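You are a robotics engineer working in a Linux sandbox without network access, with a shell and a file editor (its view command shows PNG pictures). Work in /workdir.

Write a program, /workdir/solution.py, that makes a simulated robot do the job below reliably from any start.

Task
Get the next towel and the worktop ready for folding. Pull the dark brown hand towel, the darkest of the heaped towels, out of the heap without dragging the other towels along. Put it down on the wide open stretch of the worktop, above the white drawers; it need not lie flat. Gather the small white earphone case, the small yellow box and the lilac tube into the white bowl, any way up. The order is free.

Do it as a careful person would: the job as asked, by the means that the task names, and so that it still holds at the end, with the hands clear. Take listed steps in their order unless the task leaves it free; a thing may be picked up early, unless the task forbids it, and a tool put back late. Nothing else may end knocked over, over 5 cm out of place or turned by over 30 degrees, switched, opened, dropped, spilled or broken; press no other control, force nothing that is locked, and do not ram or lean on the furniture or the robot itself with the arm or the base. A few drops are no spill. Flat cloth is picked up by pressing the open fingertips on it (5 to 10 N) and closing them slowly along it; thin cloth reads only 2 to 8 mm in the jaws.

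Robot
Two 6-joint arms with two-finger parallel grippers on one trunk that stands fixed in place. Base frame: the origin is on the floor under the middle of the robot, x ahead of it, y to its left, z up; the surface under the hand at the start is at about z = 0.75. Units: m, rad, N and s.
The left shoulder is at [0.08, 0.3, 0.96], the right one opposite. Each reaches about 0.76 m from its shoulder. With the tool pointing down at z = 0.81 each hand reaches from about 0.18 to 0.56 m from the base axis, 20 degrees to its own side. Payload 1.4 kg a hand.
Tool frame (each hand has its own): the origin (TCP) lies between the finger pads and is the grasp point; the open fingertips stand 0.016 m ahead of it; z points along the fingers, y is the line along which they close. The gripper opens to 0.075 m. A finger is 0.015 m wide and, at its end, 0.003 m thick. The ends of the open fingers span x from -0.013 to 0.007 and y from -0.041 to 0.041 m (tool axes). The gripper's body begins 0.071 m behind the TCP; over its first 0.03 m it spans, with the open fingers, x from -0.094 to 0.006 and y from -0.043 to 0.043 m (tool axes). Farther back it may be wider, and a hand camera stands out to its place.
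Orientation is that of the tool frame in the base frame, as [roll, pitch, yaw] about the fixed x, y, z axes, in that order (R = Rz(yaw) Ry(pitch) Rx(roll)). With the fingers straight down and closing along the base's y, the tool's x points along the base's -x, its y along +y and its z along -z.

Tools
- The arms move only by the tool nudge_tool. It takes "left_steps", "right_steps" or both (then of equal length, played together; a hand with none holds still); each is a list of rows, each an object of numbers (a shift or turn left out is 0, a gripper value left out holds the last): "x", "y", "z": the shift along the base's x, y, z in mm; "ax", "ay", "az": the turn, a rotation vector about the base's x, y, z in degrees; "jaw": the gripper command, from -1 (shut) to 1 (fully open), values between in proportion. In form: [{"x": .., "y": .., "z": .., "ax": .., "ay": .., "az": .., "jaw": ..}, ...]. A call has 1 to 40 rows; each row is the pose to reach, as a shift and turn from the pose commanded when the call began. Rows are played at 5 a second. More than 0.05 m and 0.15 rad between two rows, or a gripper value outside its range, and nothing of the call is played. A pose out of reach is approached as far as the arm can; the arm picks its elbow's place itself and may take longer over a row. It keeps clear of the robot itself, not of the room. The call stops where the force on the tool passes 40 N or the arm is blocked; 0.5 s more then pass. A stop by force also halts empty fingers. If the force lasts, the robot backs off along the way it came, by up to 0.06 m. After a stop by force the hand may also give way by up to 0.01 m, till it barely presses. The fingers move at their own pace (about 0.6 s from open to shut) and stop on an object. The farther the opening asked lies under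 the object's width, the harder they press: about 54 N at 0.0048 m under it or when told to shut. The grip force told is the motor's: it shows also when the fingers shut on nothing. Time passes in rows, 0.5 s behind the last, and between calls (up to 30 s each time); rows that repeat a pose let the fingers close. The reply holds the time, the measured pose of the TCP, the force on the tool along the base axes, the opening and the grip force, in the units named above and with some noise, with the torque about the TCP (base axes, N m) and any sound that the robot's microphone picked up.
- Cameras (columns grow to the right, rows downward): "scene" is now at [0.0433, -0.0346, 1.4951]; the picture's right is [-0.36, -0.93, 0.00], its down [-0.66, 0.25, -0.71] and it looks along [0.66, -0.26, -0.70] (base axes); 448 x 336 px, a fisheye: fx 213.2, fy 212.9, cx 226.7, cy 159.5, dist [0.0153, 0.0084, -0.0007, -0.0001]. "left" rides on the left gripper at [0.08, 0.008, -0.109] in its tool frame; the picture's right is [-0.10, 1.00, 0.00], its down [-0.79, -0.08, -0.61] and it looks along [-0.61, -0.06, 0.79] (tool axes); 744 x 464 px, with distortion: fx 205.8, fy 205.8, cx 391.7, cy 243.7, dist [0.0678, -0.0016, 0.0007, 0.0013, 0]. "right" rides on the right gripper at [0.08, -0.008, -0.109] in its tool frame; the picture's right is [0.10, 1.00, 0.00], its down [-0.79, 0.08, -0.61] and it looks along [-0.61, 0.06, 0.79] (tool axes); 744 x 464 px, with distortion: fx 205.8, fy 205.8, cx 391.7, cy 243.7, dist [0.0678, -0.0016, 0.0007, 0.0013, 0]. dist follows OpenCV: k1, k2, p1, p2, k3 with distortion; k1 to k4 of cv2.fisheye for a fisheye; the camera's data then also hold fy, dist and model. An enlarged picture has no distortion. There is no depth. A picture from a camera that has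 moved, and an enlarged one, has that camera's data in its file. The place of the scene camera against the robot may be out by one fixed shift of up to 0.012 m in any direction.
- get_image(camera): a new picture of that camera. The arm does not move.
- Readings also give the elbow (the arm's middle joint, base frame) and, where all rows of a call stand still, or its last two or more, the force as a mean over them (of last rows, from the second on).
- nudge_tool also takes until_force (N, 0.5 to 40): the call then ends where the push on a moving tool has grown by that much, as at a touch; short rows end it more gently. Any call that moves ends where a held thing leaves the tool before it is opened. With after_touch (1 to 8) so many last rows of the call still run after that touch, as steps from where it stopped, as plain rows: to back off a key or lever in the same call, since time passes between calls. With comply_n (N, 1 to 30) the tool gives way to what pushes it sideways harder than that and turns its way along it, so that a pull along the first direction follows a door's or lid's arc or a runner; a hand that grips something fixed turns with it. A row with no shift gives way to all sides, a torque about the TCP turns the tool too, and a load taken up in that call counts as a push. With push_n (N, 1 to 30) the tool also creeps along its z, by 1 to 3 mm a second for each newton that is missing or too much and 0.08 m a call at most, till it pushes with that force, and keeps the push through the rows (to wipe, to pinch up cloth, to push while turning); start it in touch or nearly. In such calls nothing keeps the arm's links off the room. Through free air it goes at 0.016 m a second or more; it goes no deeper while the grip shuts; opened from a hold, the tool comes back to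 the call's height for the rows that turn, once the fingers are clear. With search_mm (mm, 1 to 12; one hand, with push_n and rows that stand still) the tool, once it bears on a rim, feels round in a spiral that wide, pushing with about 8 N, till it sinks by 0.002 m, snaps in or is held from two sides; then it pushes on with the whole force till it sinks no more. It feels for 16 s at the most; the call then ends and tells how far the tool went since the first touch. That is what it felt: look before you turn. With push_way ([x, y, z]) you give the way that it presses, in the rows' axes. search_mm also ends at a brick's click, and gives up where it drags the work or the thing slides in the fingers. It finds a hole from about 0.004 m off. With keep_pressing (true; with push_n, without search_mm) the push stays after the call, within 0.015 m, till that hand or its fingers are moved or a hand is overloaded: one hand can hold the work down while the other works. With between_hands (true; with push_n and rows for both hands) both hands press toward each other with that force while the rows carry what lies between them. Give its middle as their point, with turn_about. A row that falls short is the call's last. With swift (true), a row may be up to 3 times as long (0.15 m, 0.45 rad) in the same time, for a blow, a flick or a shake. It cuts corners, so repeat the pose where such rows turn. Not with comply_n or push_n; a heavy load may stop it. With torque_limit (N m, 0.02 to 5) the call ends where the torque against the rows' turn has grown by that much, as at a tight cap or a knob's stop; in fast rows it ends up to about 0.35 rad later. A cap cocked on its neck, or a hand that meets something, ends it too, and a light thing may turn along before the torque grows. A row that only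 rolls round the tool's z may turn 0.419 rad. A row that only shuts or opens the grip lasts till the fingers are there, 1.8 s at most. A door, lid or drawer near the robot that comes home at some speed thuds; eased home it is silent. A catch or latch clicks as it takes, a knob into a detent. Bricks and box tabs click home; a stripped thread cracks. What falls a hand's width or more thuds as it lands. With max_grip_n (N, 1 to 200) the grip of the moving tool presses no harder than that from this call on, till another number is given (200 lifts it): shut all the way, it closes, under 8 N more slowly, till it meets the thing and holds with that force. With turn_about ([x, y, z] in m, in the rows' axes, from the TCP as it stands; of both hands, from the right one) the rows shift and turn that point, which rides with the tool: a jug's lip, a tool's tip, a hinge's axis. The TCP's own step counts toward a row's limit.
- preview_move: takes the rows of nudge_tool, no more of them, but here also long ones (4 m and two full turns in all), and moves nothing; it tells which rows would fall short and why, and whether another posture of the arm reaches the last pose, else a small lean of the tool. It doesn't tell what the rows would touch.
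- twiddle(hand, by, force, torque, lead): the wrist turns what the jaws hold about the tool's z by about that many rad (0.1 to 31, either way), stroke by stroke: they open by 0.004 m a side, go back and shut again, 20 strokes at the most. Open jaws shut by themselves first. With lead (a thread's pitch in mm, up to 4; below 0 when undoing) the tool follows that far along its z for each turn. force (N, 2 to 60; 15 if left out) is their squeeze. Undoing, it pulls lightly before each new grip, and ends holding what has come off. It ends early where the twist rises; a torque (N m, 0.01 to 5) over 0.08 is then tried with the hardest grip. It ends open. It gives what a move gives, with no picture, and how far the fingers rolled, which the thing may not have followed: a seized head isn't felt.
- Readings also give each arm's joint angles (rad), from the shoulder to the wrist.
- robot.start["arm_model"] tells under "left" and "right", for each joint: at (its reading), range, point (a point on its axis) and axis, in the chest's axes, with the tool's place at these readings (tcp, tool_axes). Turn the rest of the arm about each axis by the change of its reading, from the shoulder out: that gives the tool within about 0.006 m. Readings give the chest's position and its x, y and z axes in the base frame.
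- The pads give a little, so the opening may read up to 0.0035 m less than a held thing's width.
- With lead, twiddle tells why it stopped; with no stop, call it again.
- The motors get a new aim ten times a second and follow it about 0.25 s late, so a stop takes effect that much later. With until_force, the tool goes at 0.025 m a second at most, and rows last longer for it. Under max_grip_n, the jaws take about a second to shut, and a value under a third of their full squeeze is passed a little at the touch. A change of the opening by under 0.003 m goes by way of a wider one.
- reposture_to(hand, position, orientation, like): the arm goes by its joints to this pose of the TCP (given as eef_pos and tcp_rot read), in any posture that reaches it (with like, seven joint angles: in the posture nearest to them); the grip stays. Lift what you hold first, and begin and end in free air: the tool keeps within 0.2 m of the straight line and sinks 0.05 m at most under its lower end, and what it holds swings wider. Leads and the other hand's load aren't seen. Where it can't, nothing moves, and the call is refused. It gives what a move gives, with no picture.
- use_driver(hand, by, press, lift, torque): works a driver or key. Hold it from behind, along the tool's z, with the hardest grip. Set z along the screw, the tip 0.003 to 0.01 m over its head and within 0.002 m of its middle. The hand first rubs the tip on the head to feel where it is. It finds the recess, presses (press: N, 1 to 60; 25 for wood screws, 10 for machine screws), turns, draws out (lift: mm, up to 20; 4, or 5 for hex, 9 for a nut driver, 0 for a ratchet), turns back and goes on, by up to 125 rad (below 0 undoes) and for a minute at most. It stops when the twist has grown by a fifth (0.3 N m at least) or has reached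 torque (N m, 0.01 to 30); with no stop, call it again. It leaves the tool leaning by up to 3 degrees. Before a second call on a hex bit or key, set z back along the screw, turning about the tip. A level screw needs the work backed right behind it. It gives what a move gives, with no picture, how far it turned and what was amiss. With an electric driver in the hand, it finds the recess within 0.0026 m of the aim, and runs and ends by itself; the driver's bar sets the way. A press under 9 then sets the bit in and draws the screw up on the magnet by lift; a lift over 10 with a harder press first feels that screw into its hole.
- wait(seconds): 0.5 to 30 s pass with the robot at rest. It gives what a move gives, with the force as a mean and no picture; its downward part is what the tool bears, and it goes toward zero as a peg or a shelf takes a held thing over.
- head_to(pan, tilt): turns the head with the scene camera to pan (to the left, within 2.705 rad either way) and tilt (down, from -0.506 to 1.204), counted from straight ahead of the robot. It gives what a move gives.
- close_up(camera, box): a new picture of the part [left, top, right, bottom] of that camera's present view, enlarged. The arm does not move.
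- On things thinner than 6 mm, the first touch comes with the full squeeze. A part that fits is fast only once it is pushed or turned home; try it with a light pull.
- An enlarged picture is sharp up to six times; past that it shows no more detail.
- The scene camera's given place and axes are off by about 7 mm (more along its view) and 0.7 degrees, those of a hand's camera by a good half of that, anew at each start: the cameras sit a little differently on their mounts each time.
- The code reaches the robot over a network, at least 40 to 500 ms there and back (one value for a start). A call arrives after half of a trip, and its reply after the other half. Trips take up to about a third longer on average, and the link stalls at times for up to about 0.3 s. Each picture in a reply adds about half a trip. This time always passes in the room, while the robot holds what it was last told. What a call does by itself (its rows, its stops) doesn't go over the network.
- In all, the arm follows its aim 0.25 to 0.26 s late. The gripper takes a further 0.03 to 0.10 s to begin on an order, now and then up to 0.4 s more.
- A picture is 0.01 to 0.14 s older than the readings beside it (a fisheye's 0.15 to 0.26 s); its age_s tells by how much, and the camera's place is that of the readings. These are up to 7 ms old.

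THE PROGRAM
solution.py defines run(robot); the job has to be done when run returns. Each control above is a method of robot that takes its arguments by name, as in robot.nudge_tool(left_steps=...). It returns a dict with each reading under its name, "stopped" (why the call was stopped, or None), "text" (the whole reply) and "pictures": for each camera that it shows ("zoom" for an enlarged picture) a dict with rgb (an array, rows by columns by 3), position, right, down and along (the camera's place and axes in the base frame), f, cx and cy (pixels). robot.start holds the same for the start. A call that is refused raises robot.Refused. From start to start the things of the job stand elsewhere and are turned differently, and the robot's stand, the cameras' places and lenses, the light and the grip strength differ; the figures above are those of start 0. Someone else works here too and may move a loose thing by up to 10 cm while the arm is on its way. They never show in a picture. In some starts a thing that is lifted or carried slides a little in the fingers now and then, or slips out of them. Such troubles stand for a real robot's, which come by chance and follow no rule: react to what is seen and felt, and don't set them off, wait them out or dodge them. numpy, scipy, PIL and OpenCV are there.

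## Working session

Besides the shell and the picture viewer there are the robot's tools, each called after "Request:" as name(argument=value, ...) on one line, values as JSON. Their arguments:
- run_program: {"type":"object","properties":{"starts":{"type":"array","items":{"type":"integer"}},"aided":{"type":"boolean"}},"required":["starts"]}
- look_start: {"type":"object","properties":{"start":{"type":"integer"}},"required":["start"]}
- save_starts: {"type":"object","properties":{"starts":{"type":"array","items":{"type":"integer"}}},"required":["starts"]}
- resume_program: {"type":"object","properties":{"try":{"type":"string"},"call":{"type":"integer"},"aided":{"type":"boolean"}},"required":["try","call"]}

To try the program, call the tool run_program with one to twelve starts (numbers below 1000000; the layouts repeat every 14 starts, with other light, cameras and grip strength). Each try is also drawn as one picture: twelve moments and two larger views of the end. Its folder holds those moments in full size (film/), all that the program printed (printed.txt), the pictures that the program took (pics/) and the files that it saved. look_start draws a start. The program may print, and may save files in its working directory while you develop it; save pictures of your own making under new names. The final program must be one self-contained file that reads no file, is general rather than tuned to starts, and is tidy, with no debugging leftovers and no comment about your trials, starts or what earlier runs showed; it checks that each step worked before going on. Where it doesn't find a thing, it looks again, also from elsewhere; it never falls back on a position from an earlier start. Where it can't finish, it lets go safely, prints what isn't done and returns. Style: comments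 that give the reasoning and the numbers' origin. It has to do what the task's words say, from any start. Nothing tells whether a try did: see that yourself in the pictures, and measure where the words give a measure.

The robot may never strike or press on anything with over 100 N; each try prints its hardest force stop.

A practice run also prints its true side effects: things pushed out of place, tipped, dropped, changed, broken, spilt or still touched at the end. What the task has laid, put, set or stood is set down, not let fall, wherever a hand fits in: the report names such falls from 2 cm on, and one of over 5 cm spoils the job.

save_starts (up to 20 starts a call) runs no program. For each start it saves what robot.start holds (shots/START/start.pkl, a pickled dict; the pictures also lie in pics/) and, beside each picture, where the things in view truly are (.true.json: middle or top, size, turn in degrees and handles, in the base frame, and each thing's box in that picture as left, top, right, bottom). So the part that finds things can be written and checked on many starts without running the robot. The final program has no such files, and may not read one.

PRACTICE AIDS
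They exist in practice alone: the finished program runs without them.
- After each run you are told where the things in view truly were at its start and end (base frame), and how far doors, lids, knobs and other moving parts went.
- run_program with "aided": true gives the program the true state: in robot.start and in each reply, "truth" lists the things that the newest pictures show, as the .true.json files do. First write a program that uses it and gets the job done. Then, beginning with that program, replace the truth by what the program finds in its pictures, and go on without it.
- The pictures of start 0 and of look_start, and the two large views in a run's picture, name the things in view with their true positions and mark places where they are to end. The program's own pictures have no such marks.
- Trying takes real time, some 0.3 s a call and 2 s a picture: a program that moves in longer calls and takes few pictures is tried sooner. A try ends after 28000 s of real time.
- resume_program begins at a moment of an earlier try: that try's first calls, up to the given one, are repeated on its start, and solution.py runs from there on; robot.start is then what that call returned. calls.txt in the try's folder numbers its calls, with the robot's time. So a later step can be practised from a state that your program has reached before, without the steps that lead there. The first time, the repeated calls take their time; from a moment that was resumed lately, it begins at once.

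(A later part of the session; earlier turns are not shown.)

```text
truly, at the end (base frame, m): dark brown hand towel middle [0.643, -0.332, 0.782], its own corners [[0.818, -0.256, 0.754], [0.59, -0.331, 0.752], [0.612, -0.37, 0.754], [0.725, -0.337, 0.753]], 20% lying open; folding top top [0.608, -0.311, 0.75], turned -135.0 degrees; white earphone case middle [0.531, 0.049, 0.77], turned 15.0 degrees; white bowl middle [0.53, 0.064, 0.781], turned -146.0 degrees; yellow plaster box middle [0.514, 0.087, 0.775], turned 110.0 degrees; lilac hand cream tube middle [0.511, 0.04, 0.792], turned -49.0 degrees; black brush case middle [-0.143, -0.649, 0.788], turned -135.0 degrees; slate grey hand towel middle [0.215, -0.724, 0.804], its own corners [[0.366, -0.78, 0.816], [0.085, -0.576, 0.734], [0.015, -0.705, 0.819], [0.238, -0.939, 0.753]], 26% lying open; clear box lid middle [-0.201, -0.701, 0.833], turned to -0.0 degrees (shut 0.0, open 100.0); dark mauve bath towel middle [0.188, -0.789, 0.783], its own corners [[0.451, -0.768, 0.754], [-0.036, -0.793, 0.753], [-0.022, -0.699, 0.808], [0.414, -0.712, 0.826]], 12% lying open; grey make-up box middle [-0.188, -0.694, 0.786], turned -135.0 degrees; clear storage box middle [-0.2, -0.702, 0.79], turned -135.0 degrees; mauve grey bath towel middle [0.161, -0.883, 0.814], its own corners [[0.411, -0.824, 0.754], [-0.059, -0.743, 0.811], [-0.076, -0.826, 0.814], [0.414, -0.844, 0.828]], 13% lying open; face towel carton middle [-0.241, -0.752, 0.789], turned -135.0 degrees
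truly, parts that move: top white drawer unit drawer slides from 0 (shut) to 475 (open) mm: 0 at the start, 0 to 0 on the way, 0 at the end; clear box lid turns from 0 (shut) to 100 (open) degrees: -0 at the start, -0 to -0 on the way, -0 at the end; second white drawer unit drawer slides from 0 (shut) to 475 (open) mm: -0 at the start, -0 to -0 on the way, -0 at the end; third white drawer unit drawer slides from 0 (shut) to 475 (open) mm: 0 at the start, 0 to 0 on the way, 0 at the end; trolley castor turns from 0 (shut) to 360 (open) degrees: 0 at the start, 0 to 0 on the way, 0 at the end; trolley wheel turns from 0 (shut) to 360 (open) degrees: 0 at the start, 0 to 0 on the way, 0 at the end; right white cupboard door turns from 0 (shut) to 108 (open) degrees: 0 at the start, 0 to 0 on the way, 0 at the end; left arm of the rose gold glasses turns from 0 (shut) to 90 (open) degrees: 0.5 at the start, 0.5 to 0.8 on the way, 0.8 at the end
white earphone case: it is not in the fingers
Done.

start 5006: the program ran to its end; ended at 172 s after 121 calls; force stops 0; side effects: none; picture: runs/034_start5006/film.png
truly, at the start (base frame, m): dark brown hand towel middle [0.309, -0.735, 0.763], its own corners [[0.274, -0.887, 0.753], [0.143, -0.615, 0.754], [0.143, -0.685, 0.754], [0.241, -0.89, 0.759]], 27% lying open; folding top top [0.573, -0.276, 0.75], turned -135.0 degrees; white earphone case middle [0.3, -0.171, 0.763], turned 60.0 degrees; white bowl middle [0.481, 0.03, 0.781], turned 47.0 degrees; yellow plaster box middle [0.374, -0.064, 0.763], turned -139.0 degrees; lilac hand cream tube middle [0.391, -0.184, 0.758], turned -147.0 degrees; top white drawer unit drawer middle [0.353, -0.24, 0.639], slid to 0.0 (shut 0.0, open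 0.475)
truly, at the end (base frame, m): dark brown hand towel middle [0.618, -0.387, 0.783], its own corners [[0.672, -0.365, 0.753], [0.623, -0.325, 0.757], [0.59, -0.399, 0.754], [0.701, -0.356, 0.753]], 18% lying open; folding top top [0.573, -0.276, 0.75], turned -135.0 degrees; white earphone case middle [0.482, 0.011, 0.77], turned 7.0 degrees; white bowl middle [0.48, 0.028, 0.781], turned 45.0 degrees; yellow plaster box middle [0.486, -0.01, 0.795], turned -172.0 degrees; lilac hand cream tube middle [0.465, 0.053, 0.771], turned -67.0 degrees; slate grey hand towel middle [0.179, -0.691, 0.804], its own corners [[0.328, -0.75, 0.814], [0.05, -0.541, 0.735], [-0.02, -0.669, 0.819], [0.202, -0.904, 0.753]], 26% lying open; dark mauve bath towel middle [0.152, -0.755, 0.783], its own corners [[0.412, -0.732, 0.754], [-0.071, -0.757, 0.753], [-0.057, -0.663, 0.808], [0.376, -0.681, 0.826]], 12% lying open; black brush case middle [-0.178, -0.614, 0.788], turned -135.0 degrees; mauve grey bath towel middle [0.124, -0.848, 0.815], its own corners [[0.375, -0.79, 0.755], [-0.094, -0.707, 0.811], [-0.111, -0.791, 0.814], [0.379, -0.81, 0.832]], 14% lying open; clear box lid middle [-0.237, -0.666, 0.833], turned to -0.0 degrees (shut 0.0, open 100.0); grey make-up box middle [-0.223, -0.659, 0.786], turned -135.0 degrees; clear storage box middle [-0.235, -0.667, 0.79], turned -135.0 degrees; face towel carton middle [-0.276, -0.716, 0.789], turned -135.0 degrees; black lipstick middle [0.028, -0.97, 0.825], turned -35.0 degrees; black hair clip middle [-0.187, -0.873, 0.758], turned -151.0 degrees
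truly, parts that move: top white drawer unit drawer slides from 0 (shut) to 475 (open) mm: 0 at the start, 0 to 0 on the way, 0 at the end; clear box lid turns from 0 (shut) to 100 (open) degrees: -0 at the start, -0 to -0 on the way, -0 at the end; second white drawer unit drawer slides from 0 (shut) to 475 (open) mm: -0 at the start, -0 to -0 on the way, -0 at the end; third white drawer unit drawer slides from 0 (shut) to 475 (open) mm: 0 at the start, 0 to 0 on the way, 0 at the end; trolley castor turns from 0 (shut) to 360 (open) degrees: 0 at the start, 0 to 0 on the way, 0 at the end; trolley wheel turns from 0 (shut) to 360 (open) degrees: 0 at the start, 0 to 0 on the way, 0 at the end; right white cupboard door turns from 0 (shut) to 108 (open) degrees: 0 at the start, 0 to 0 on the way, 0 at the end; left arm of the rose gold glasses turns from 0 (shut) to 90 (open) degrees: 0.5 at the start, 0.5 to 0.9 on the way, 0.9 at the end
Done.

start 5007: the program ran to its end; ended at 181 s after 144 calls; force stops 0; side effects: none; picture: runs/034_start5007/film.png
truly, at the start (base frame, m): dark brown hand towel middle [0.309, -0.735, 0.763], its own corners [[0.274, -0.887, 0.753], [0.143, -0.615, 0.754], [0.143, -0.685, 0.754], [0.241, -0.89, 0.759]], 27% lying open; folding top top [0.573, -0.276, 0.75], turned -135.0 degrees; white earphone case middle [0.249, -0.222, 0.763], turned -42.0 degrees; white bowl middle [0.511, 0.037, 0.781], turned -175.0 degrees; yellow plaster box middle [0.361, -0.047, 0.763], turned -117.0 degrees; lilac hand cream tube middle [0.306, -0.156, 0.758], turned 167.0 degrees; top white drawer unit drawer middle [0.353, -0.24, 0.639], slid to 0.0 (shut 0.0, open 0.475); slate grey hand towel middle [0.172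, -0.699, 0.816], its own corners [[0.312, -0.777, 0.837], [0.051, -0.541, 0.735], [-0.019, -0.669, 0.819], [0.194, -0.922, 0.753]], 26% lying open
truly, at the end (base frame, m): dark brown hand towel middle [0.613, -0.369, 0.783], its own corners [[0.683, -0.436, 0.755], [0.583, -0.25, 0.754], [0.567, -0.367, 0.754], [0.711, -0.434, 0.754]], 19% lying open; folding top top [0.573, -0.276, 0.75], turned -135.0 degrees; white earphone case middle [0.519, 0.024, 0.773], turned 9.0 degrees; white bowl middle [0.511, 0.038, 0.781], turned -175.0 degrees; yellow plaster box middle [0.501, 0.06, 0.774], turned -71.0 degrees; lilac hand cream tube middle [0.486, 0.024, 0.79], turned -76.0 degrees; slate grey hand towel middle [0.177, -0.69, 0.804], its own corners [[0.326, -0.749, 0.816], [0.05, -0.541, 0.734], [-0.02, -0.669, 0.819], [0.201, -0.905, 0.753]], 26% lying open; dark mauve bath towel middle [0.151, -0.754, 0.783], its own corners [[0.409, -0.728, 0.754], [-0.071, -0.757, 0.753], [-0.057, -0.663, 0.808], [0.372, -0.678, 0.829]], 12% lying open; black brush case middle [-0.178, -0.614, 0.788], turned -135.0 degrees; clear box lid middle [-0.237, -0.666, 0.833], turned to -0.0 degrees (shut 0.0, open 100.0); mauve grey bath towel middle [0.124, -0.848, 0.814], its own corners [[0.373, -0.789, 0.754], [-0.094, -0.707, 0.811], [-0.111, -0.791, 0.813], [0.378, -0.809, 0.831]], 13% lying open; grey make-up box middle [-0.223, -0.659, 0.786], turned -135.0 degrees; clear storage box middle [-0.235, -0.667, 0.79], turned -135.0 degrees; face towel carton middle [-0.276, -0.716, 0.789], turned -135.0 degrees; black lipstick middle [0.028, -0.97, 0.825], turned -35.0 degrees; black hair clip middle [-0.187, -0.873, 0.758], turned -151.0 degrees
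truly, parts that move: top white drawer unit drawer slides from 0 (shut) to 475 (open) mm: 0 at the start, 0 to 0 on the way, 0 at the end; clear box lid turns from 0 (shut) to 100 (open) degrees: -0 at the start, -0 to -0 on the way, -0 at the end; second white drawer unit drawer slides from 0 (shut) to 475 (open) mm: -0 at the start, -0 to -0 on the way, -0 at the end; third white drawer unit drawer slides from 0 (shut) to 475 (open) mm: 0 at the start, 0 to 0 on the way, 0 at the end; trolley castor turns from 0 (shut) to 360 (open) degrees: 0 at the start, 0 to 0 on the way, 0 at the end; trolley wheel turns from 0 (shut) to 360 (open) degrees: 0 at the start, 0 to 0 on the way, 0 at the end; right white cupboard door turns from 0 (shut) to 108 (open) degrees: 0 at the start, 0 to 0 on the way, 0 at the end; left arm of the rose gold glasses turns from 0 (shut) to 90 (open) degrees: 0.5 at the start, 0.5 to 0.7 on the way, 0.7 at the end
white earphone case: stopped in row 6 (right hand): the held thing left the tool; the commanded pose is now the measured one
Done.

start 5008: the program ran to its end; ended at 213 s after 140 calls; force stops 0; side effects: none; picture: runs/034_start5008/film.png
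truly, at the start (base frame, m): dark brown hand towel middle [0.309, -0.806, 0.763], its own corners [[0.274, -0.958, 0.753], [0.143, -0.686, 0.754], [0.143, -0.756, 0.754], [0.241, -0.961, 0.759]], 27% lying open; folding top top [0.573, -0.346, 0.75], turned -135.0 degrees; white earphone case middle [0.267, -0.209, 0.763], turned -158.0 degrees; white bowl middle [0.547, -0.043, 0.781], turned 47.0 degrees; yellow plaster box middle [0.391, -0.151, 0.763], turned 38.0 degrees; lilac hand cream tube middle [0.457, -0.22, 0.758], turned 23.0 degrees; top white drawer unit drawer middle [0.353, -0.31, 0.639], slid to 0.0 (shut 0.0, open 0.475)
truly, at the end (base frame, m): dark brown hand towel middle [0.57, -0.435, 0.782], its own corners [[0.679, -0.506, 0.754], [0.557, -0.328, 0.754], [0.45, -0.455, 0.754], [0.698, -0.489, 0.759]], 18% lying open; folding top top [0.573, -0.346, 0.75], turned -135.0 degrees; white earphone case middle [0.545, -0.062, 0.77], turned 175.0 degrees; white bowl middle [0.547, -0.043, 0.781], turned 47.0 degrees; yellow plaster box middle [0.548, -0.016, 0.775], turned 101.0 degrees; lilac hand cream tube middle [0.533, -0.059, 0.792], turned 117.0 degrees; slate grey hand towel middle [0.178, -0.763, 0.805], its own corners [[0.326, -0.823, 0.817], [0.051, -0.611, 0.735], [-0.02, -0.74, 0.819], [0.201, -0.976, 0.753]], 26% lying open; black brush case middle [-0.178, -0.684, 0.788], turned -135.0 degrees; dark mauve bath towel middle [0.151, -0.826, 0.783], its own corners [[0.409, -0.797, 0.754], [-0.071, -0.828, 0.753], [-0.057, -0.734, 0.808], [0.373, -0.75, 0.828]], 12% lying open; clear box lid middle [-0.237, -0.736, 0.833], turned to -0.0 degrees (shut 0.0, open 100.0); grey make-up box middle [-0.223, -0.73, 0.786], turned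 -135.0 degrees; mauve grey bath towel middle [0.124, -0.919, 0.815], its own corners [[0.374, -0.863, 0.754], [-0.094, -0.778, 0.811], [-0.112, -0.861, 0.814], [0.377, -0.88, 0.831]], 13% lying open; clear storage box middle [-0.235, -0.738, 0.79], turned -135.0 degrees; face towel carton middle [-0.276, -0.787, 0.789], turned -135.0 degrees
truly, parts that move: top white drawer unit drawer slides from 0 (shut) to 475 (open) mm: 0 at the start, 0 to 0 on the way, 0 at the end; clear box lid turns from 0 (shut) to 100 (open) degrees: -0 at the start, -0 to -0 on the way, -0 at the end; second white drawer unit drawer slides from 0 (shut) to 475 (open) mm: -0 at the start, -0 to -0 on the way, -0 at the end; third white drawer unit drawer slides from 0 (shut) to 475 (open) mm: 0 at the start, 0 to 0 on the way, 0 at the end; trolley castor turns from 0 (shut) to 360 (open) degrees: 0 at the start, 0 to 0 on the way, 0 at the end; trolley wheel turns from 0 (shut) to 360 (open) degrees: 0 at the start, 0 to 0 on the way, 0 at the end; right white cupboard door turns from 0 (shut) to 108 (open) degrees: 0 at the start, 0 to 0 on the way, 0 at the end; left arm of the rose gold glasses turns from 0 (shut) to 90 (open) degrees: 0.5 at the start, 0.5 to 1 on the way, 1 at the end
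brown towel: stopped in row 1 (right hand): the held thing left the tool; the commanded pose is now the measured one
Done.

start 5009: the program ran to its end; ended at 168 s after 119 calls; force stops 0; side effects: none; picture: runs/034_start5009/film.png
truly, at the start (base frame, m): dark brown hand towel middle [0.274, -0.77, 0.763], its own corners [[0.238, -0.922, 0.753], [0.107, -0.651, 0.754], [0.108, -0.721, 0.754], [0.205, -0.925, 0.759]], 27% lying open; folding top top [0.537, -0.311, 0.75], turned -135.0 degrees; white earphone case middle [0.308, -0.18, 0.763], turned 168.0 degrees; white bowl middle [0.482, -0.004, 0.781], turned 39.0 degrees; yellow plaster box middle [0.319, -0.074, 0.763], turned 58.0 degrees; lilac hand cream tube middle [0.35, -0.255, 0.758], turned -140.0 degrees; top white drawer unit drawer middle [0.318, -0.275, 0.639], slid to 0.0 (shut 0.0, open 0.475); slate grey hand towel middle [0.136, -0.734, 0.816], its own corners [[0.277, -0.812, 0.837], [0.016, -0.576, 0.735], [-0.055, -0.704, 0.819], [0.158, -0.957, 0.753]], 26% lying open
truly, at the end (base frame, m): dark brown hand towel middle [0.596, -0.407, 0.782], its own corners [[0.727, -0.333, 0.754], [0.545, -0.35, 0.753], [0.486, -0.497, 0.754], [0.729, -0.374, 0.754]], 20% lying open; folding top top [0.537, -0.311, 0.75], turned -135.0 degrees; white earphone case middle [0.481, -0.019, 0.77], turned -173.0 degrees; white bowl middle [0.482, -0.003, 0.781], turned 39.0 degrees; yellow plaster box middle [0.479, 0.031, 0.776], turned 93.0 degrees; lilac hand cream tube middle [0.462, -0.017, 0.792], turned -80.0 degrees; slate grey hand towel middle [0.142, -0.723, 0.804], its own corners [[0.293, -0.779, 0.814], [0.013, -0.577, 0.733], [-0.056, -0.705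, 0.819], [0.167, -0.938, 0.753]], 26% lying open; dark mauve bath towel middle [0.116, -0.788, 0.783], its own corners [[0.377, -0.762, 0.754], [-0.107, -0.793, 0.753], [-0.093, -0.699, 0.808], [0.34, -0.711, 0.825]], 12% lying open; black brush case middle [-0.214, -0.649, 0.788], turned -135.0 degrees; mauve grey bath towel middle [0.09, -0.883, 0.814], its own corners [[0.339, -0.823, 0.754], [-0.13, -0.743, 0.811], [-0.147, -0.826, 0.814], [0.343, -0.843, 0.827]], 13% lying open; clear box lid middle [-0.272, -0.701, 0.833], turned to -0.0 degrees (shut 0.0, open 100.0); grey make-up box middle [-0.259, -0.694, 0.786], turned -135.0 degrees; clear storage box middle [-0.271, -0.702, 0.79], turned -135.0 degrees; face towel carton middle [-0.312, -0.752, 0.789], turned -135.0 degrees
truly, parts that move: top white drawer unit drawer slides from 0 (shut) to 475 (open) mm: 0 at the start, 0 to 0 on the way, 0 at the end; clear box lid turns from 0 (shut) to 100 (open) degrees: -0 at the start, -0 to -0 on the way, -0 at the end; second white drawer unit drawer slides from 0 (shut) to 475 (open) mm: -0 at the start, -0 to -0 on the way, -0 at the end; third white drawer unit drawer slides from 0 (shut) to 475 (open) mm: 0 at the start, 0 to 0 on the way, 0 at the end; trolley castor turns from 0 (shut) to 360 (open) degrees: 0 at the start, 0 to 0 on the way, 0 at the end; trolley wheel turns from 0 (shut) to 360 (open) degrees: 0 at the start, 0 to 0 on the way, 0 at the end; right white cupboard door turns from 0 (shut) to 108 (open) degrees: 0 at the start, 0 to 0 on the way, 0 at the end; left arm of the rose gold glasses turns from 0 (shut) to 90 (open) degrees: 0.5 at the start, 0.5 to 0.8 on the way, 0.8 at the end
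Done.

start 5010: the program ran to its end; ended at 177 s after 133 calls; force stops 0; side effects: none; picture: runs/034_start5010/film.png
truly, at the start (base frame, m): dark brown hand towel middle [0.309, -0.735, 0.763], its own corners [[0.274, -0.887, 0.753], [0.143, -0.615, 0.754], [0.143, -0.685, 0.754], [0.241, -0.89, 0.759]], 27% lying open; folding top top [0.573, -0.276, 0.75], turned -135.0 degrees; white earphone case middle [0.391, -0.107, 0.763], turned 41.0 degrees; white bowl middle [0.52, 0.151, 0.781], turned -58.0 degrees; yellow plaster box middle [0.336, -0.057, 0.763], turned 147.0 degrees; lilac hand cream tube middle [0.508, -0.115, 0.758], turned 22.0 degrees; top white drawer unit drawer middle [0.353, -0.24, 0.639], slid to 0.0 (shut 0.0, open 0.475)
truly, at the end (base frame, m): dark brown hand towel middle [0.634, -0.281, 0.782], its own corners [[0.646, -0.29, 0.753], [0.612, -0.227, 0.754], [0.534, -0.302, 0.753], [0.713, -0.275, 0.753]], 18% lying open; folding top top [0.573, -0.276, 0.75], turned -135.0 degrees; white earphone case middle [0.518, 0.168, 0.77], turned -166.0 degrees; white bowl middle [0.522, 0.15, 0.781], turned -61.0 degrees; yellow plaster box middle [0.528, 0.115, 0.777], turned -96.0 degrees; lilac hand cream tube middle [0.486, 0.154, 0.79], turned -38.0 degrees; slate grey hand towel middle [0.178, -0.69, 0.805], its own corners [[0.328, -0.748, 0.816], [0.05, -0.541, 0.734], [-0.02, -0.669, 0.819], [0.202, -0.905, 0.753]], 26% lying open; dark mauve bath towel middle [0.151, -0.754, 0.783], its own corners [[0.411, -0.726, 0.754], [-0.071, -0.757, 0.753], [-0.057, -0.663, 0.808], [0.377, -0.677, 0.824]], 12% lying open; black brush case middle [-0.178, -0.614, 0.788], turned -135.0 degrees;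 mauve grey bath towel middle [0.125, -0.848, 0.814], its own corners [[0.374, -0.789, 0.754], [-0.094, -0.707, 0.811], [-0.111, -0.791, 0.813], [0.378, -0.808, 0.829]], 13% lying open; clear box lid middle [-0.237, -0.666, 0.833], turned to -0.0 degrees (shut 0.0, open 100.0); grey make-up box middle [-0.223, -0.659, 0.786], turned -135.0 degrees; clear storage box middle [-0.235, -0.667, 0.79], turned -135.0 degrees; face towel carton middle [-0.276, -0.716, 0.789], turned -135.0 degrees; black lipstick middle [0.028, -0.97, 0.825], turned -35.0 degrees; black hair clip middle [-0.187, -0.873, 0.758], turned -151.0 degrees
truly, parts that move: top white drawer unit drawer slides from 0 (shut) to 475 (open) mm: 0 at the start, 0 to 0 on the way, 0 at the end; clear box lid turns from 0 (shut) to 100 (open) degrees: -0 at the start, -0 to -0 on the way, -0 at the end; trolley castor turns from 0 (shut) to 360 (open) degrees: 0 at the start, 0 to 0 on the way, 0 at the end; trolley wheel turns from 0 (shut) to 360 (open) degrees: 0 at the start, 0 to 0 on the way, 0 at the end; second white drawer unit drawer slides from 0 (shut) to 475 (open) mm: -0 at the start, -0 to -0 on the way, -0 at the end; right white cupboard door turns from 0 (shut) to 108 (open) degrees: 0 at the start, 0 to 0 on the way, 0 at the end; third white drawer unit drawer slides from 0 (shut) to 475 (open) mm: 0 at the start, 0 to 0 on the way, 0 at the end; left arm of the rose gold glasses turns from 0 (shut) to 90 (open) degrees: 0.5 at the start, 0.5 to 0.8 on the way, 0.8 at the end
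Done.

start 5011: the program ran to its end; ended at 172 s after 126 calls; force stops 0; side effects: none; picture: runs/034_start5011/film.png
truly, at the start (base frame, m): dark brown hand towel middle [0.274, -0.77, 0.763], its own corners [[0.238, -0.922, 0.753], [0.108, -0.651, 0.754], [0.108, -0.721, 0.754], [0.205, -0.925, 0.759]], 27% lying open; folding top top [0.537, -0.311, 0.75], turned -135.0 degrees; white earphone case middle [0.319, -0.066, 0.763], turned 61.0 degrees; white bowl middle [0.506, 0.062, 0.781], turned 69.0 degrees; yellow plaster box middle [0.308, -0.165, 0.763], turned 118.0 degrees; lilac hand cream tube middle [0.442, -0.22, 0.758], turned 7.0 degrees; top white drawer unit drawer middle [0.318, -0.275, 0.639], slid to 0.0 (shut 0.0, open 0.475)
truly, at the end (base frame, m): dark brown hand towel middle [0.62, -0.354, 0.782], its own corners [[0.793, -0.264, 0.754], [0.546, -0.385, 0.753], [0.608, -0.41, 0.754], [0.711, -0.364, 0.753]], 20% lying open; folding top top [0.537, -0.311, 0.75], turned -135.0 degrees; white earphone case middle [0.507, 0.079, 0.77], turned 176.0 degrees; white bowl middle [0.507, 0.063, 0.781], turned 69.0 degrees; yellow plaster box middle [0.517, 0.045, 0.774], turned 93.0 degrees; lilac hand cream tube middle [0.511, 0.056, 0.793], turned -51.0 degrees; slate grey hand towel middle [0.143, -0.724, 0.804], its own corners [[0.293, -0.78, 0.814], [0.014, -0.576, 0.734], [-0.055, -0.705, 0.819], [0.167, -0.94, 0.753]], 26% lying open; dark mauve bath towel middle [0.116, -0.789, 0.783], its own corners [[0.377, -0.768, 0.754], [-0.107, -0.792, 0.753], [-0.092, -0.699, 0.808], [0.34, -0.712, 0.827]], 12% lying open; black brush case middle [-0.213, -0.649, 0.788], turned -135.0 degrees; mauve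 grey bath towel middle [0.089, -0.883, 0.815], its own corners [[0.339, -0.824, 0.754], [-0.129, -0.743, 0.811], [-0.146, -0.826, 0.814], [0.343, -0.844, 0.829]], 13% lying open; clear box lid middle [-0.272, -0.701, 0.833], turned to -0.0 degrees (shut 0.0, open 100.0); grey make-up box middle [-0.259, -0.694, 0.786], turned -135.0 degrees; clear storage box middle [-0.271, -0.702, 0.79], turned -135.0 degrees; face towel carton middle [-0.312, -0.752, 0.789], turned -135.0 degrees; black lipstick middle [-0.007, -1.006, 0.825], turned -35.0 degrees
truly, parts that move: top white drawer unit drawer slides from 0 (shut) to 475 (open) mm: 0 at the start, 0 to 0 on the way, 0 at the end; clear box lid turns from 0 (shut) to 100 (open) degrees: -0 at the start, -0 to -0 on the way, -0 at the end; second white drawer unit drawer slides from 0 (shut) to 475 (open) mm: -0 at the start, -0 to -0 on the way, -0 at the end; trolley castor turns from 0 (shut) to 360 (open) degrees: 0 at the start, 0 to 0 on the way, 0 at the end; trolley wheel turns from 0 (shut) to 360 (open) degrees: 0 at the start, 0 to 0 on the way, 0 at the end; right white cupboard door turns from 0 (shut) to 108 (open) degrees: 0 at the start, 0 to 0 on the way, 0 at the end; third white drawer unit drawer slides from 0 (shut) to 475 (open) mm: 0 at the start, 0 to 0 on the way, 0 at the end; left arm of the rose gold glasses turns from 0 (shut) to 90 (open) degrees: 0.5 at the start, 0.5 to 0.8 on the way, 0.8 at the end
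Done.

start 5012: the program ran to its end; ended at 157 s after 121 calls; force stops 0; side effects: none; picture: runs/034_start5012/film.png
truly, at the start (base frame, m): dark brown hand towel middle [0.38, -0.735, 0.763], its own corners [[0.344, -0.887, 0.753], [0.214, -0.615, 0.754], [0.214, -0.685, 0.754], [0.311, -0.89, 0.759]], 27% lying open; folding top top [0.643, -0.276, 0.75], turned -135.0 degrees; white earphone case middle [0.285, -0.19, 0.763], turned -94.0 degrees; white bowl middle [0.643, -0.007, 0.781], turned -120.0 degrees; yellow plaster box middle [0.438, -0.081, 0.763], turned 50.0 degrees; lilac hand cream tube middle [0.531, -0.249, 0.758], turned 174.0 degrees; top white drawer unit drawer middle [0.424, -0.24, 0.639], slid to 0.0 (shut 0.0, open 0.475); slate grey hand towel middle [0.242, -0.699, 0.816], its own corners [[0.383, -0.777, 0.837], [0.122, -0.541, 0.735], [0.051, -0.669, 0.819], [0.264, -0.922, 0.753]], 26% lying open
truly, at the end (base frame, m): dark brown hand towel middle [0.593, -0.353, 0.781], its own corners [[0.65, -0.334, 0.753], [0.573, -0.278, 0.754], [0.488, -0.382, 0.753], [0.671, -0.342, 0.753]], 19% lying open; folding top top [0.643, -0.276, 0.75], turned -135.0 degrees; white earphone case middle [0.652, -0.021, 0.773], turned 179.0 degrees; white bowl middle [0.644, -0.007, 0.781], turned -120.0 degrees; yellow plaster box middle [0.655, 0.018, 0.776], turned 102.0 degrees; lilac hand cream tube middle [0.662, -0.01, 0.793], turned 110.0 degrees; black brush case middle [-0.107, -0.614, 0.788], turned -135.0 degrees; clear box lid middle [-0.166, -0.666, 0.833], turned to -0.0 degrees (shut 0.0, open 100.0); grey make-up box middle [-0.153, -0.659, 0.786], turned -135.0 degrees; slate grey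 hand towel middle [0.248, -0.688, 0.804], its own corners [[0.398, -0.746, 0.817], [0.12, -0.541, 0.734], [0.051, -0.67, 0.819], [0.273, -0.904, 0.753]], 26% lying open; clear storage box middle [-0.165, -0.667, 0.79], turned -135.0 degrees; dark mauve bath towel middle [0.222, -0.753, 0.783], its own corners [[0.482, -0.725, 0.754], [-0.001, -0.757, 0.753], [0.014, -0.664, 0.808], [0.445, -0.675, 0.826]], 12% lying open; face towel carton middle [-0.206, -0.716, 0.789], turned -135.0 degrees; mauve grey bath towel middle [0.195, -0.848, 0.814], its own corners [[0.446, -0.79, 0.754], [-0.024, -0.707, 0.811], [-0.04, -0.791, 0.813], [0.448, -0.808, 0.826]], 13% lying open; black hair clip middle [-0.116, -0.873, 0.758], turned -151.0 degrees; pale blue case lid middle [-0.054, -0.956, 0.805], turned to -0.0 degrees (shut 0.0, open 100.0)
truly, parts that move: top white drawer unit drawer slides from 0 (shut) to 475 (open) mm: 0 at the start, 0 to 0 on the way, 0 at the end; clear box lid turns from 0 (shut) to 100 (open) degrees: -0 at the start, -0 to -0 on the way, -0 at the end; second white drawer unit drawer slides from 0 (shut) to 475 (open) mm: -0 at the start, -0 to -0 on the way, -0 at the end; third white drawer unit drawer slides from 0 (shut) to 475 (open) mm: 0 at the start, 0 to 0 on the way, 0 at the end; trolley castor turns from 0 (shut) to 360 (open) degrees: 0 at the start, 0 to 0 on the way, 0 at the end; trolley wheel turns from 0 (shut) to 360 (open) degrees: 0 at the start, 0 to 0 on the way, 0 at the end; right white cupboard door turns from 0 (shut) to 108 (open) degrees: 0 at the start, 0 to 0 on the way, 0 at the end; pale blue case lid turns from 0 (shut) to 100 (open) degrees: -0 at the start, -0 to -0 on the way, -0 at the end
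Done.

start 5013: the program ran to its end; ended at 325 s after 258 calls; force stops 0; side effects: none; picture: runs/034_start5013/film.png
truly, at the start (base frame, m): dark brown hand towel middle [0.38, -0.735, 0.763], its own corners [[0.344, -0.887, 0.753], [0.214, -0.615, 0.754], [0.214, -0.685, 0.754], [0.311, -0.89, 0.759]], 27% lying open; folding top top [0.643, -0.276, 0.75], turned -135.0 degrees; white earphone case middle [0.38, -0.197, 0.763], turned 174.0 degrees; white bowl middle [0.556, 0.001, 0.781], turned -138.0 degrees; yellow plaster box middle [0.444, -0.16, 0.763], turned 71.0 degrees; lilac hand cream tube middle [0.329, -0.117, 0.758], turned 102.0 degrees; top white drawer unit drawer middle [0.424, -0.24, 0.639], slid to 0.0 (shut 0.0, open 0.475)
truly, at the end (base frame, m): dark brown hand towel middle [0.651, -0.365, 0.786], its own corners [[0.668, -0.386, 0.753], [0.626, -0.298, 0.753], [0.621, -0.342, 0.753], [0.725, -0.383, 0.753]], 17% lying open; folding top top [0.643, -0.276, 0.75], turned -135.0 degrees; white earphone case middle [0.531, 0.019, 0.77], turned -156.0 degrees; white bowl middle [0.521, 0.014, 0.781], turned -120.0 degrees; yellow plaster box middle [0.471, -0.061, 0.763], turned 63.0 degrees; lilac hand cream tube middle [0.496, 0.008, 0.789], turned 107.0 degrees; black brush case middle [-0.107, -0.614, 0.788], turned -135.0 degrees; clear box lid middle [-0.166, -0.666, 0.833], turned to -0.0 degrees (shut 0.0, open 100.0); grey make-up box middle [-0.153, -0.659, 0.786], turned -135.0 degrees; slate grey hand towel middle [0.249, -0.689, 0.804], its own corners [[0.4, -0.747, 0.818], [0.12, -0.541, 0.734], [0.05, -0.67, 0.819], [0.274, -0.903, 0.753]], 26% lying open; clear storage box middle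 [-0.165, -0.667, 0.79], turned -135.0 degrees; dark mauve bath towel middle [0.223, -0.753, 0.783], its own corners [[0.483, -0.725, 0.754], [-0.001, -0.757, 0.753], [0.013, -0.664, 0.808], [0.448, -0.676, 0.825]], 12% lying open; face towel carton middle [-0.206, -0.716, 0.789], turned -135.0 degrees; mauve grey bath towel middle [0.196, -0.847, 0.815], its own corners [[0.446, -0.787, 0.754], [-0.024, -0.708, 0.811], [-0.04, -0.791, 0.813], [0.449, -0.809, 0.829]], 13% lying open; black hair clip middle [-0.116, -0.873, 0.758], turned -151.0 degrees; black lipstick middle [0.099, -0.97, 0.825], turned -35.0 degrees
truly, parts that move: top white drawer unit drawer slides from 0 (shut) to 475 (open) mm: 0 at the start, 0 to 0 on the way, 0 at the end; clear box lid turns from 0 (shut) to 100 (open) degrees: -0 at the start, -0 to -0 on the way, -0 at the end; second white drawer unit drawer slides from 0 (shut) to 475 (open) mm: -0 at the start, -0 to -0 on the way, -0 at the end; third white drawer unit drawer slides from 0 (shut) to 475 (open) mm: 0 at the start, 0 to 0 on the way, 0 at the end; trolley castor turns from 0 (shut) to 360 (open) degrees: 0 at the start, 0 to 0 on the way, 0 at the end; trolley wheel turns from 0 (shut) to 360 (open) degrees: 0 at the start, 0 to 0 on the way, 0 at the end; pale blue case lid turns from 0 (shut) to 100 (open) degrees: -0 at the start, -0 to -0 on the way, -0 at the end; left arm of the rose gold glasses turns from 0 (shut) to 90 (open) degrees: 0.5 at the start, 0.5 to 0.8 on the way, 0.8 at the end
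yellow box: it is not in the fingers
yellow box: it is not in the fingers
yellow box: it is not in the fingers
yellow box: the bowl is not to be seen under the hand
yellow box: it is not in the fingers
Not done: the yellow box is not in the bowl
```

```bash
cd /workdir; cp solution.py dev/final_v4.py; cp -r src src_034; ls runs | tail -30; ls runs/034_start5013; cat runs/034_start5013/printed.txt; wc -l src/*
```

```text
029_start3012
029_start3013
029_start3014
030_start2014
031_start2014
032_start2014
033_start4001
033_start4002
033_start4003
033_start4004
033_start4005
033_start4006
033_start4007
033_start4008
033_start4009
033_start4010
033_start4011
033_start4012
034_start5002
034_start5003
034_start5004
034_start5005
034_start5006
034_start5007
034_start5008
034_start5009
034_start5010
034_start5011
034_start5012
034_start5013
calls.txt
film
film.png
pics
printed.txt
solution.py
yellow box: it is not in the fingers
yellow box: it is not in the fingers
yellow box: it is not in the fingers
yellow box: the bowl is not to be seen under the hand
yellow box: it is not in the fingers
Not done: the yellow box is not in the bowl
   83 src/10_head.py
  387 src/20_see.py
  209 src/30_arm.py
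  181 src/40_plan.py
  444 src/50_job.py
  116 src/90_debug.py
 1420 total
```

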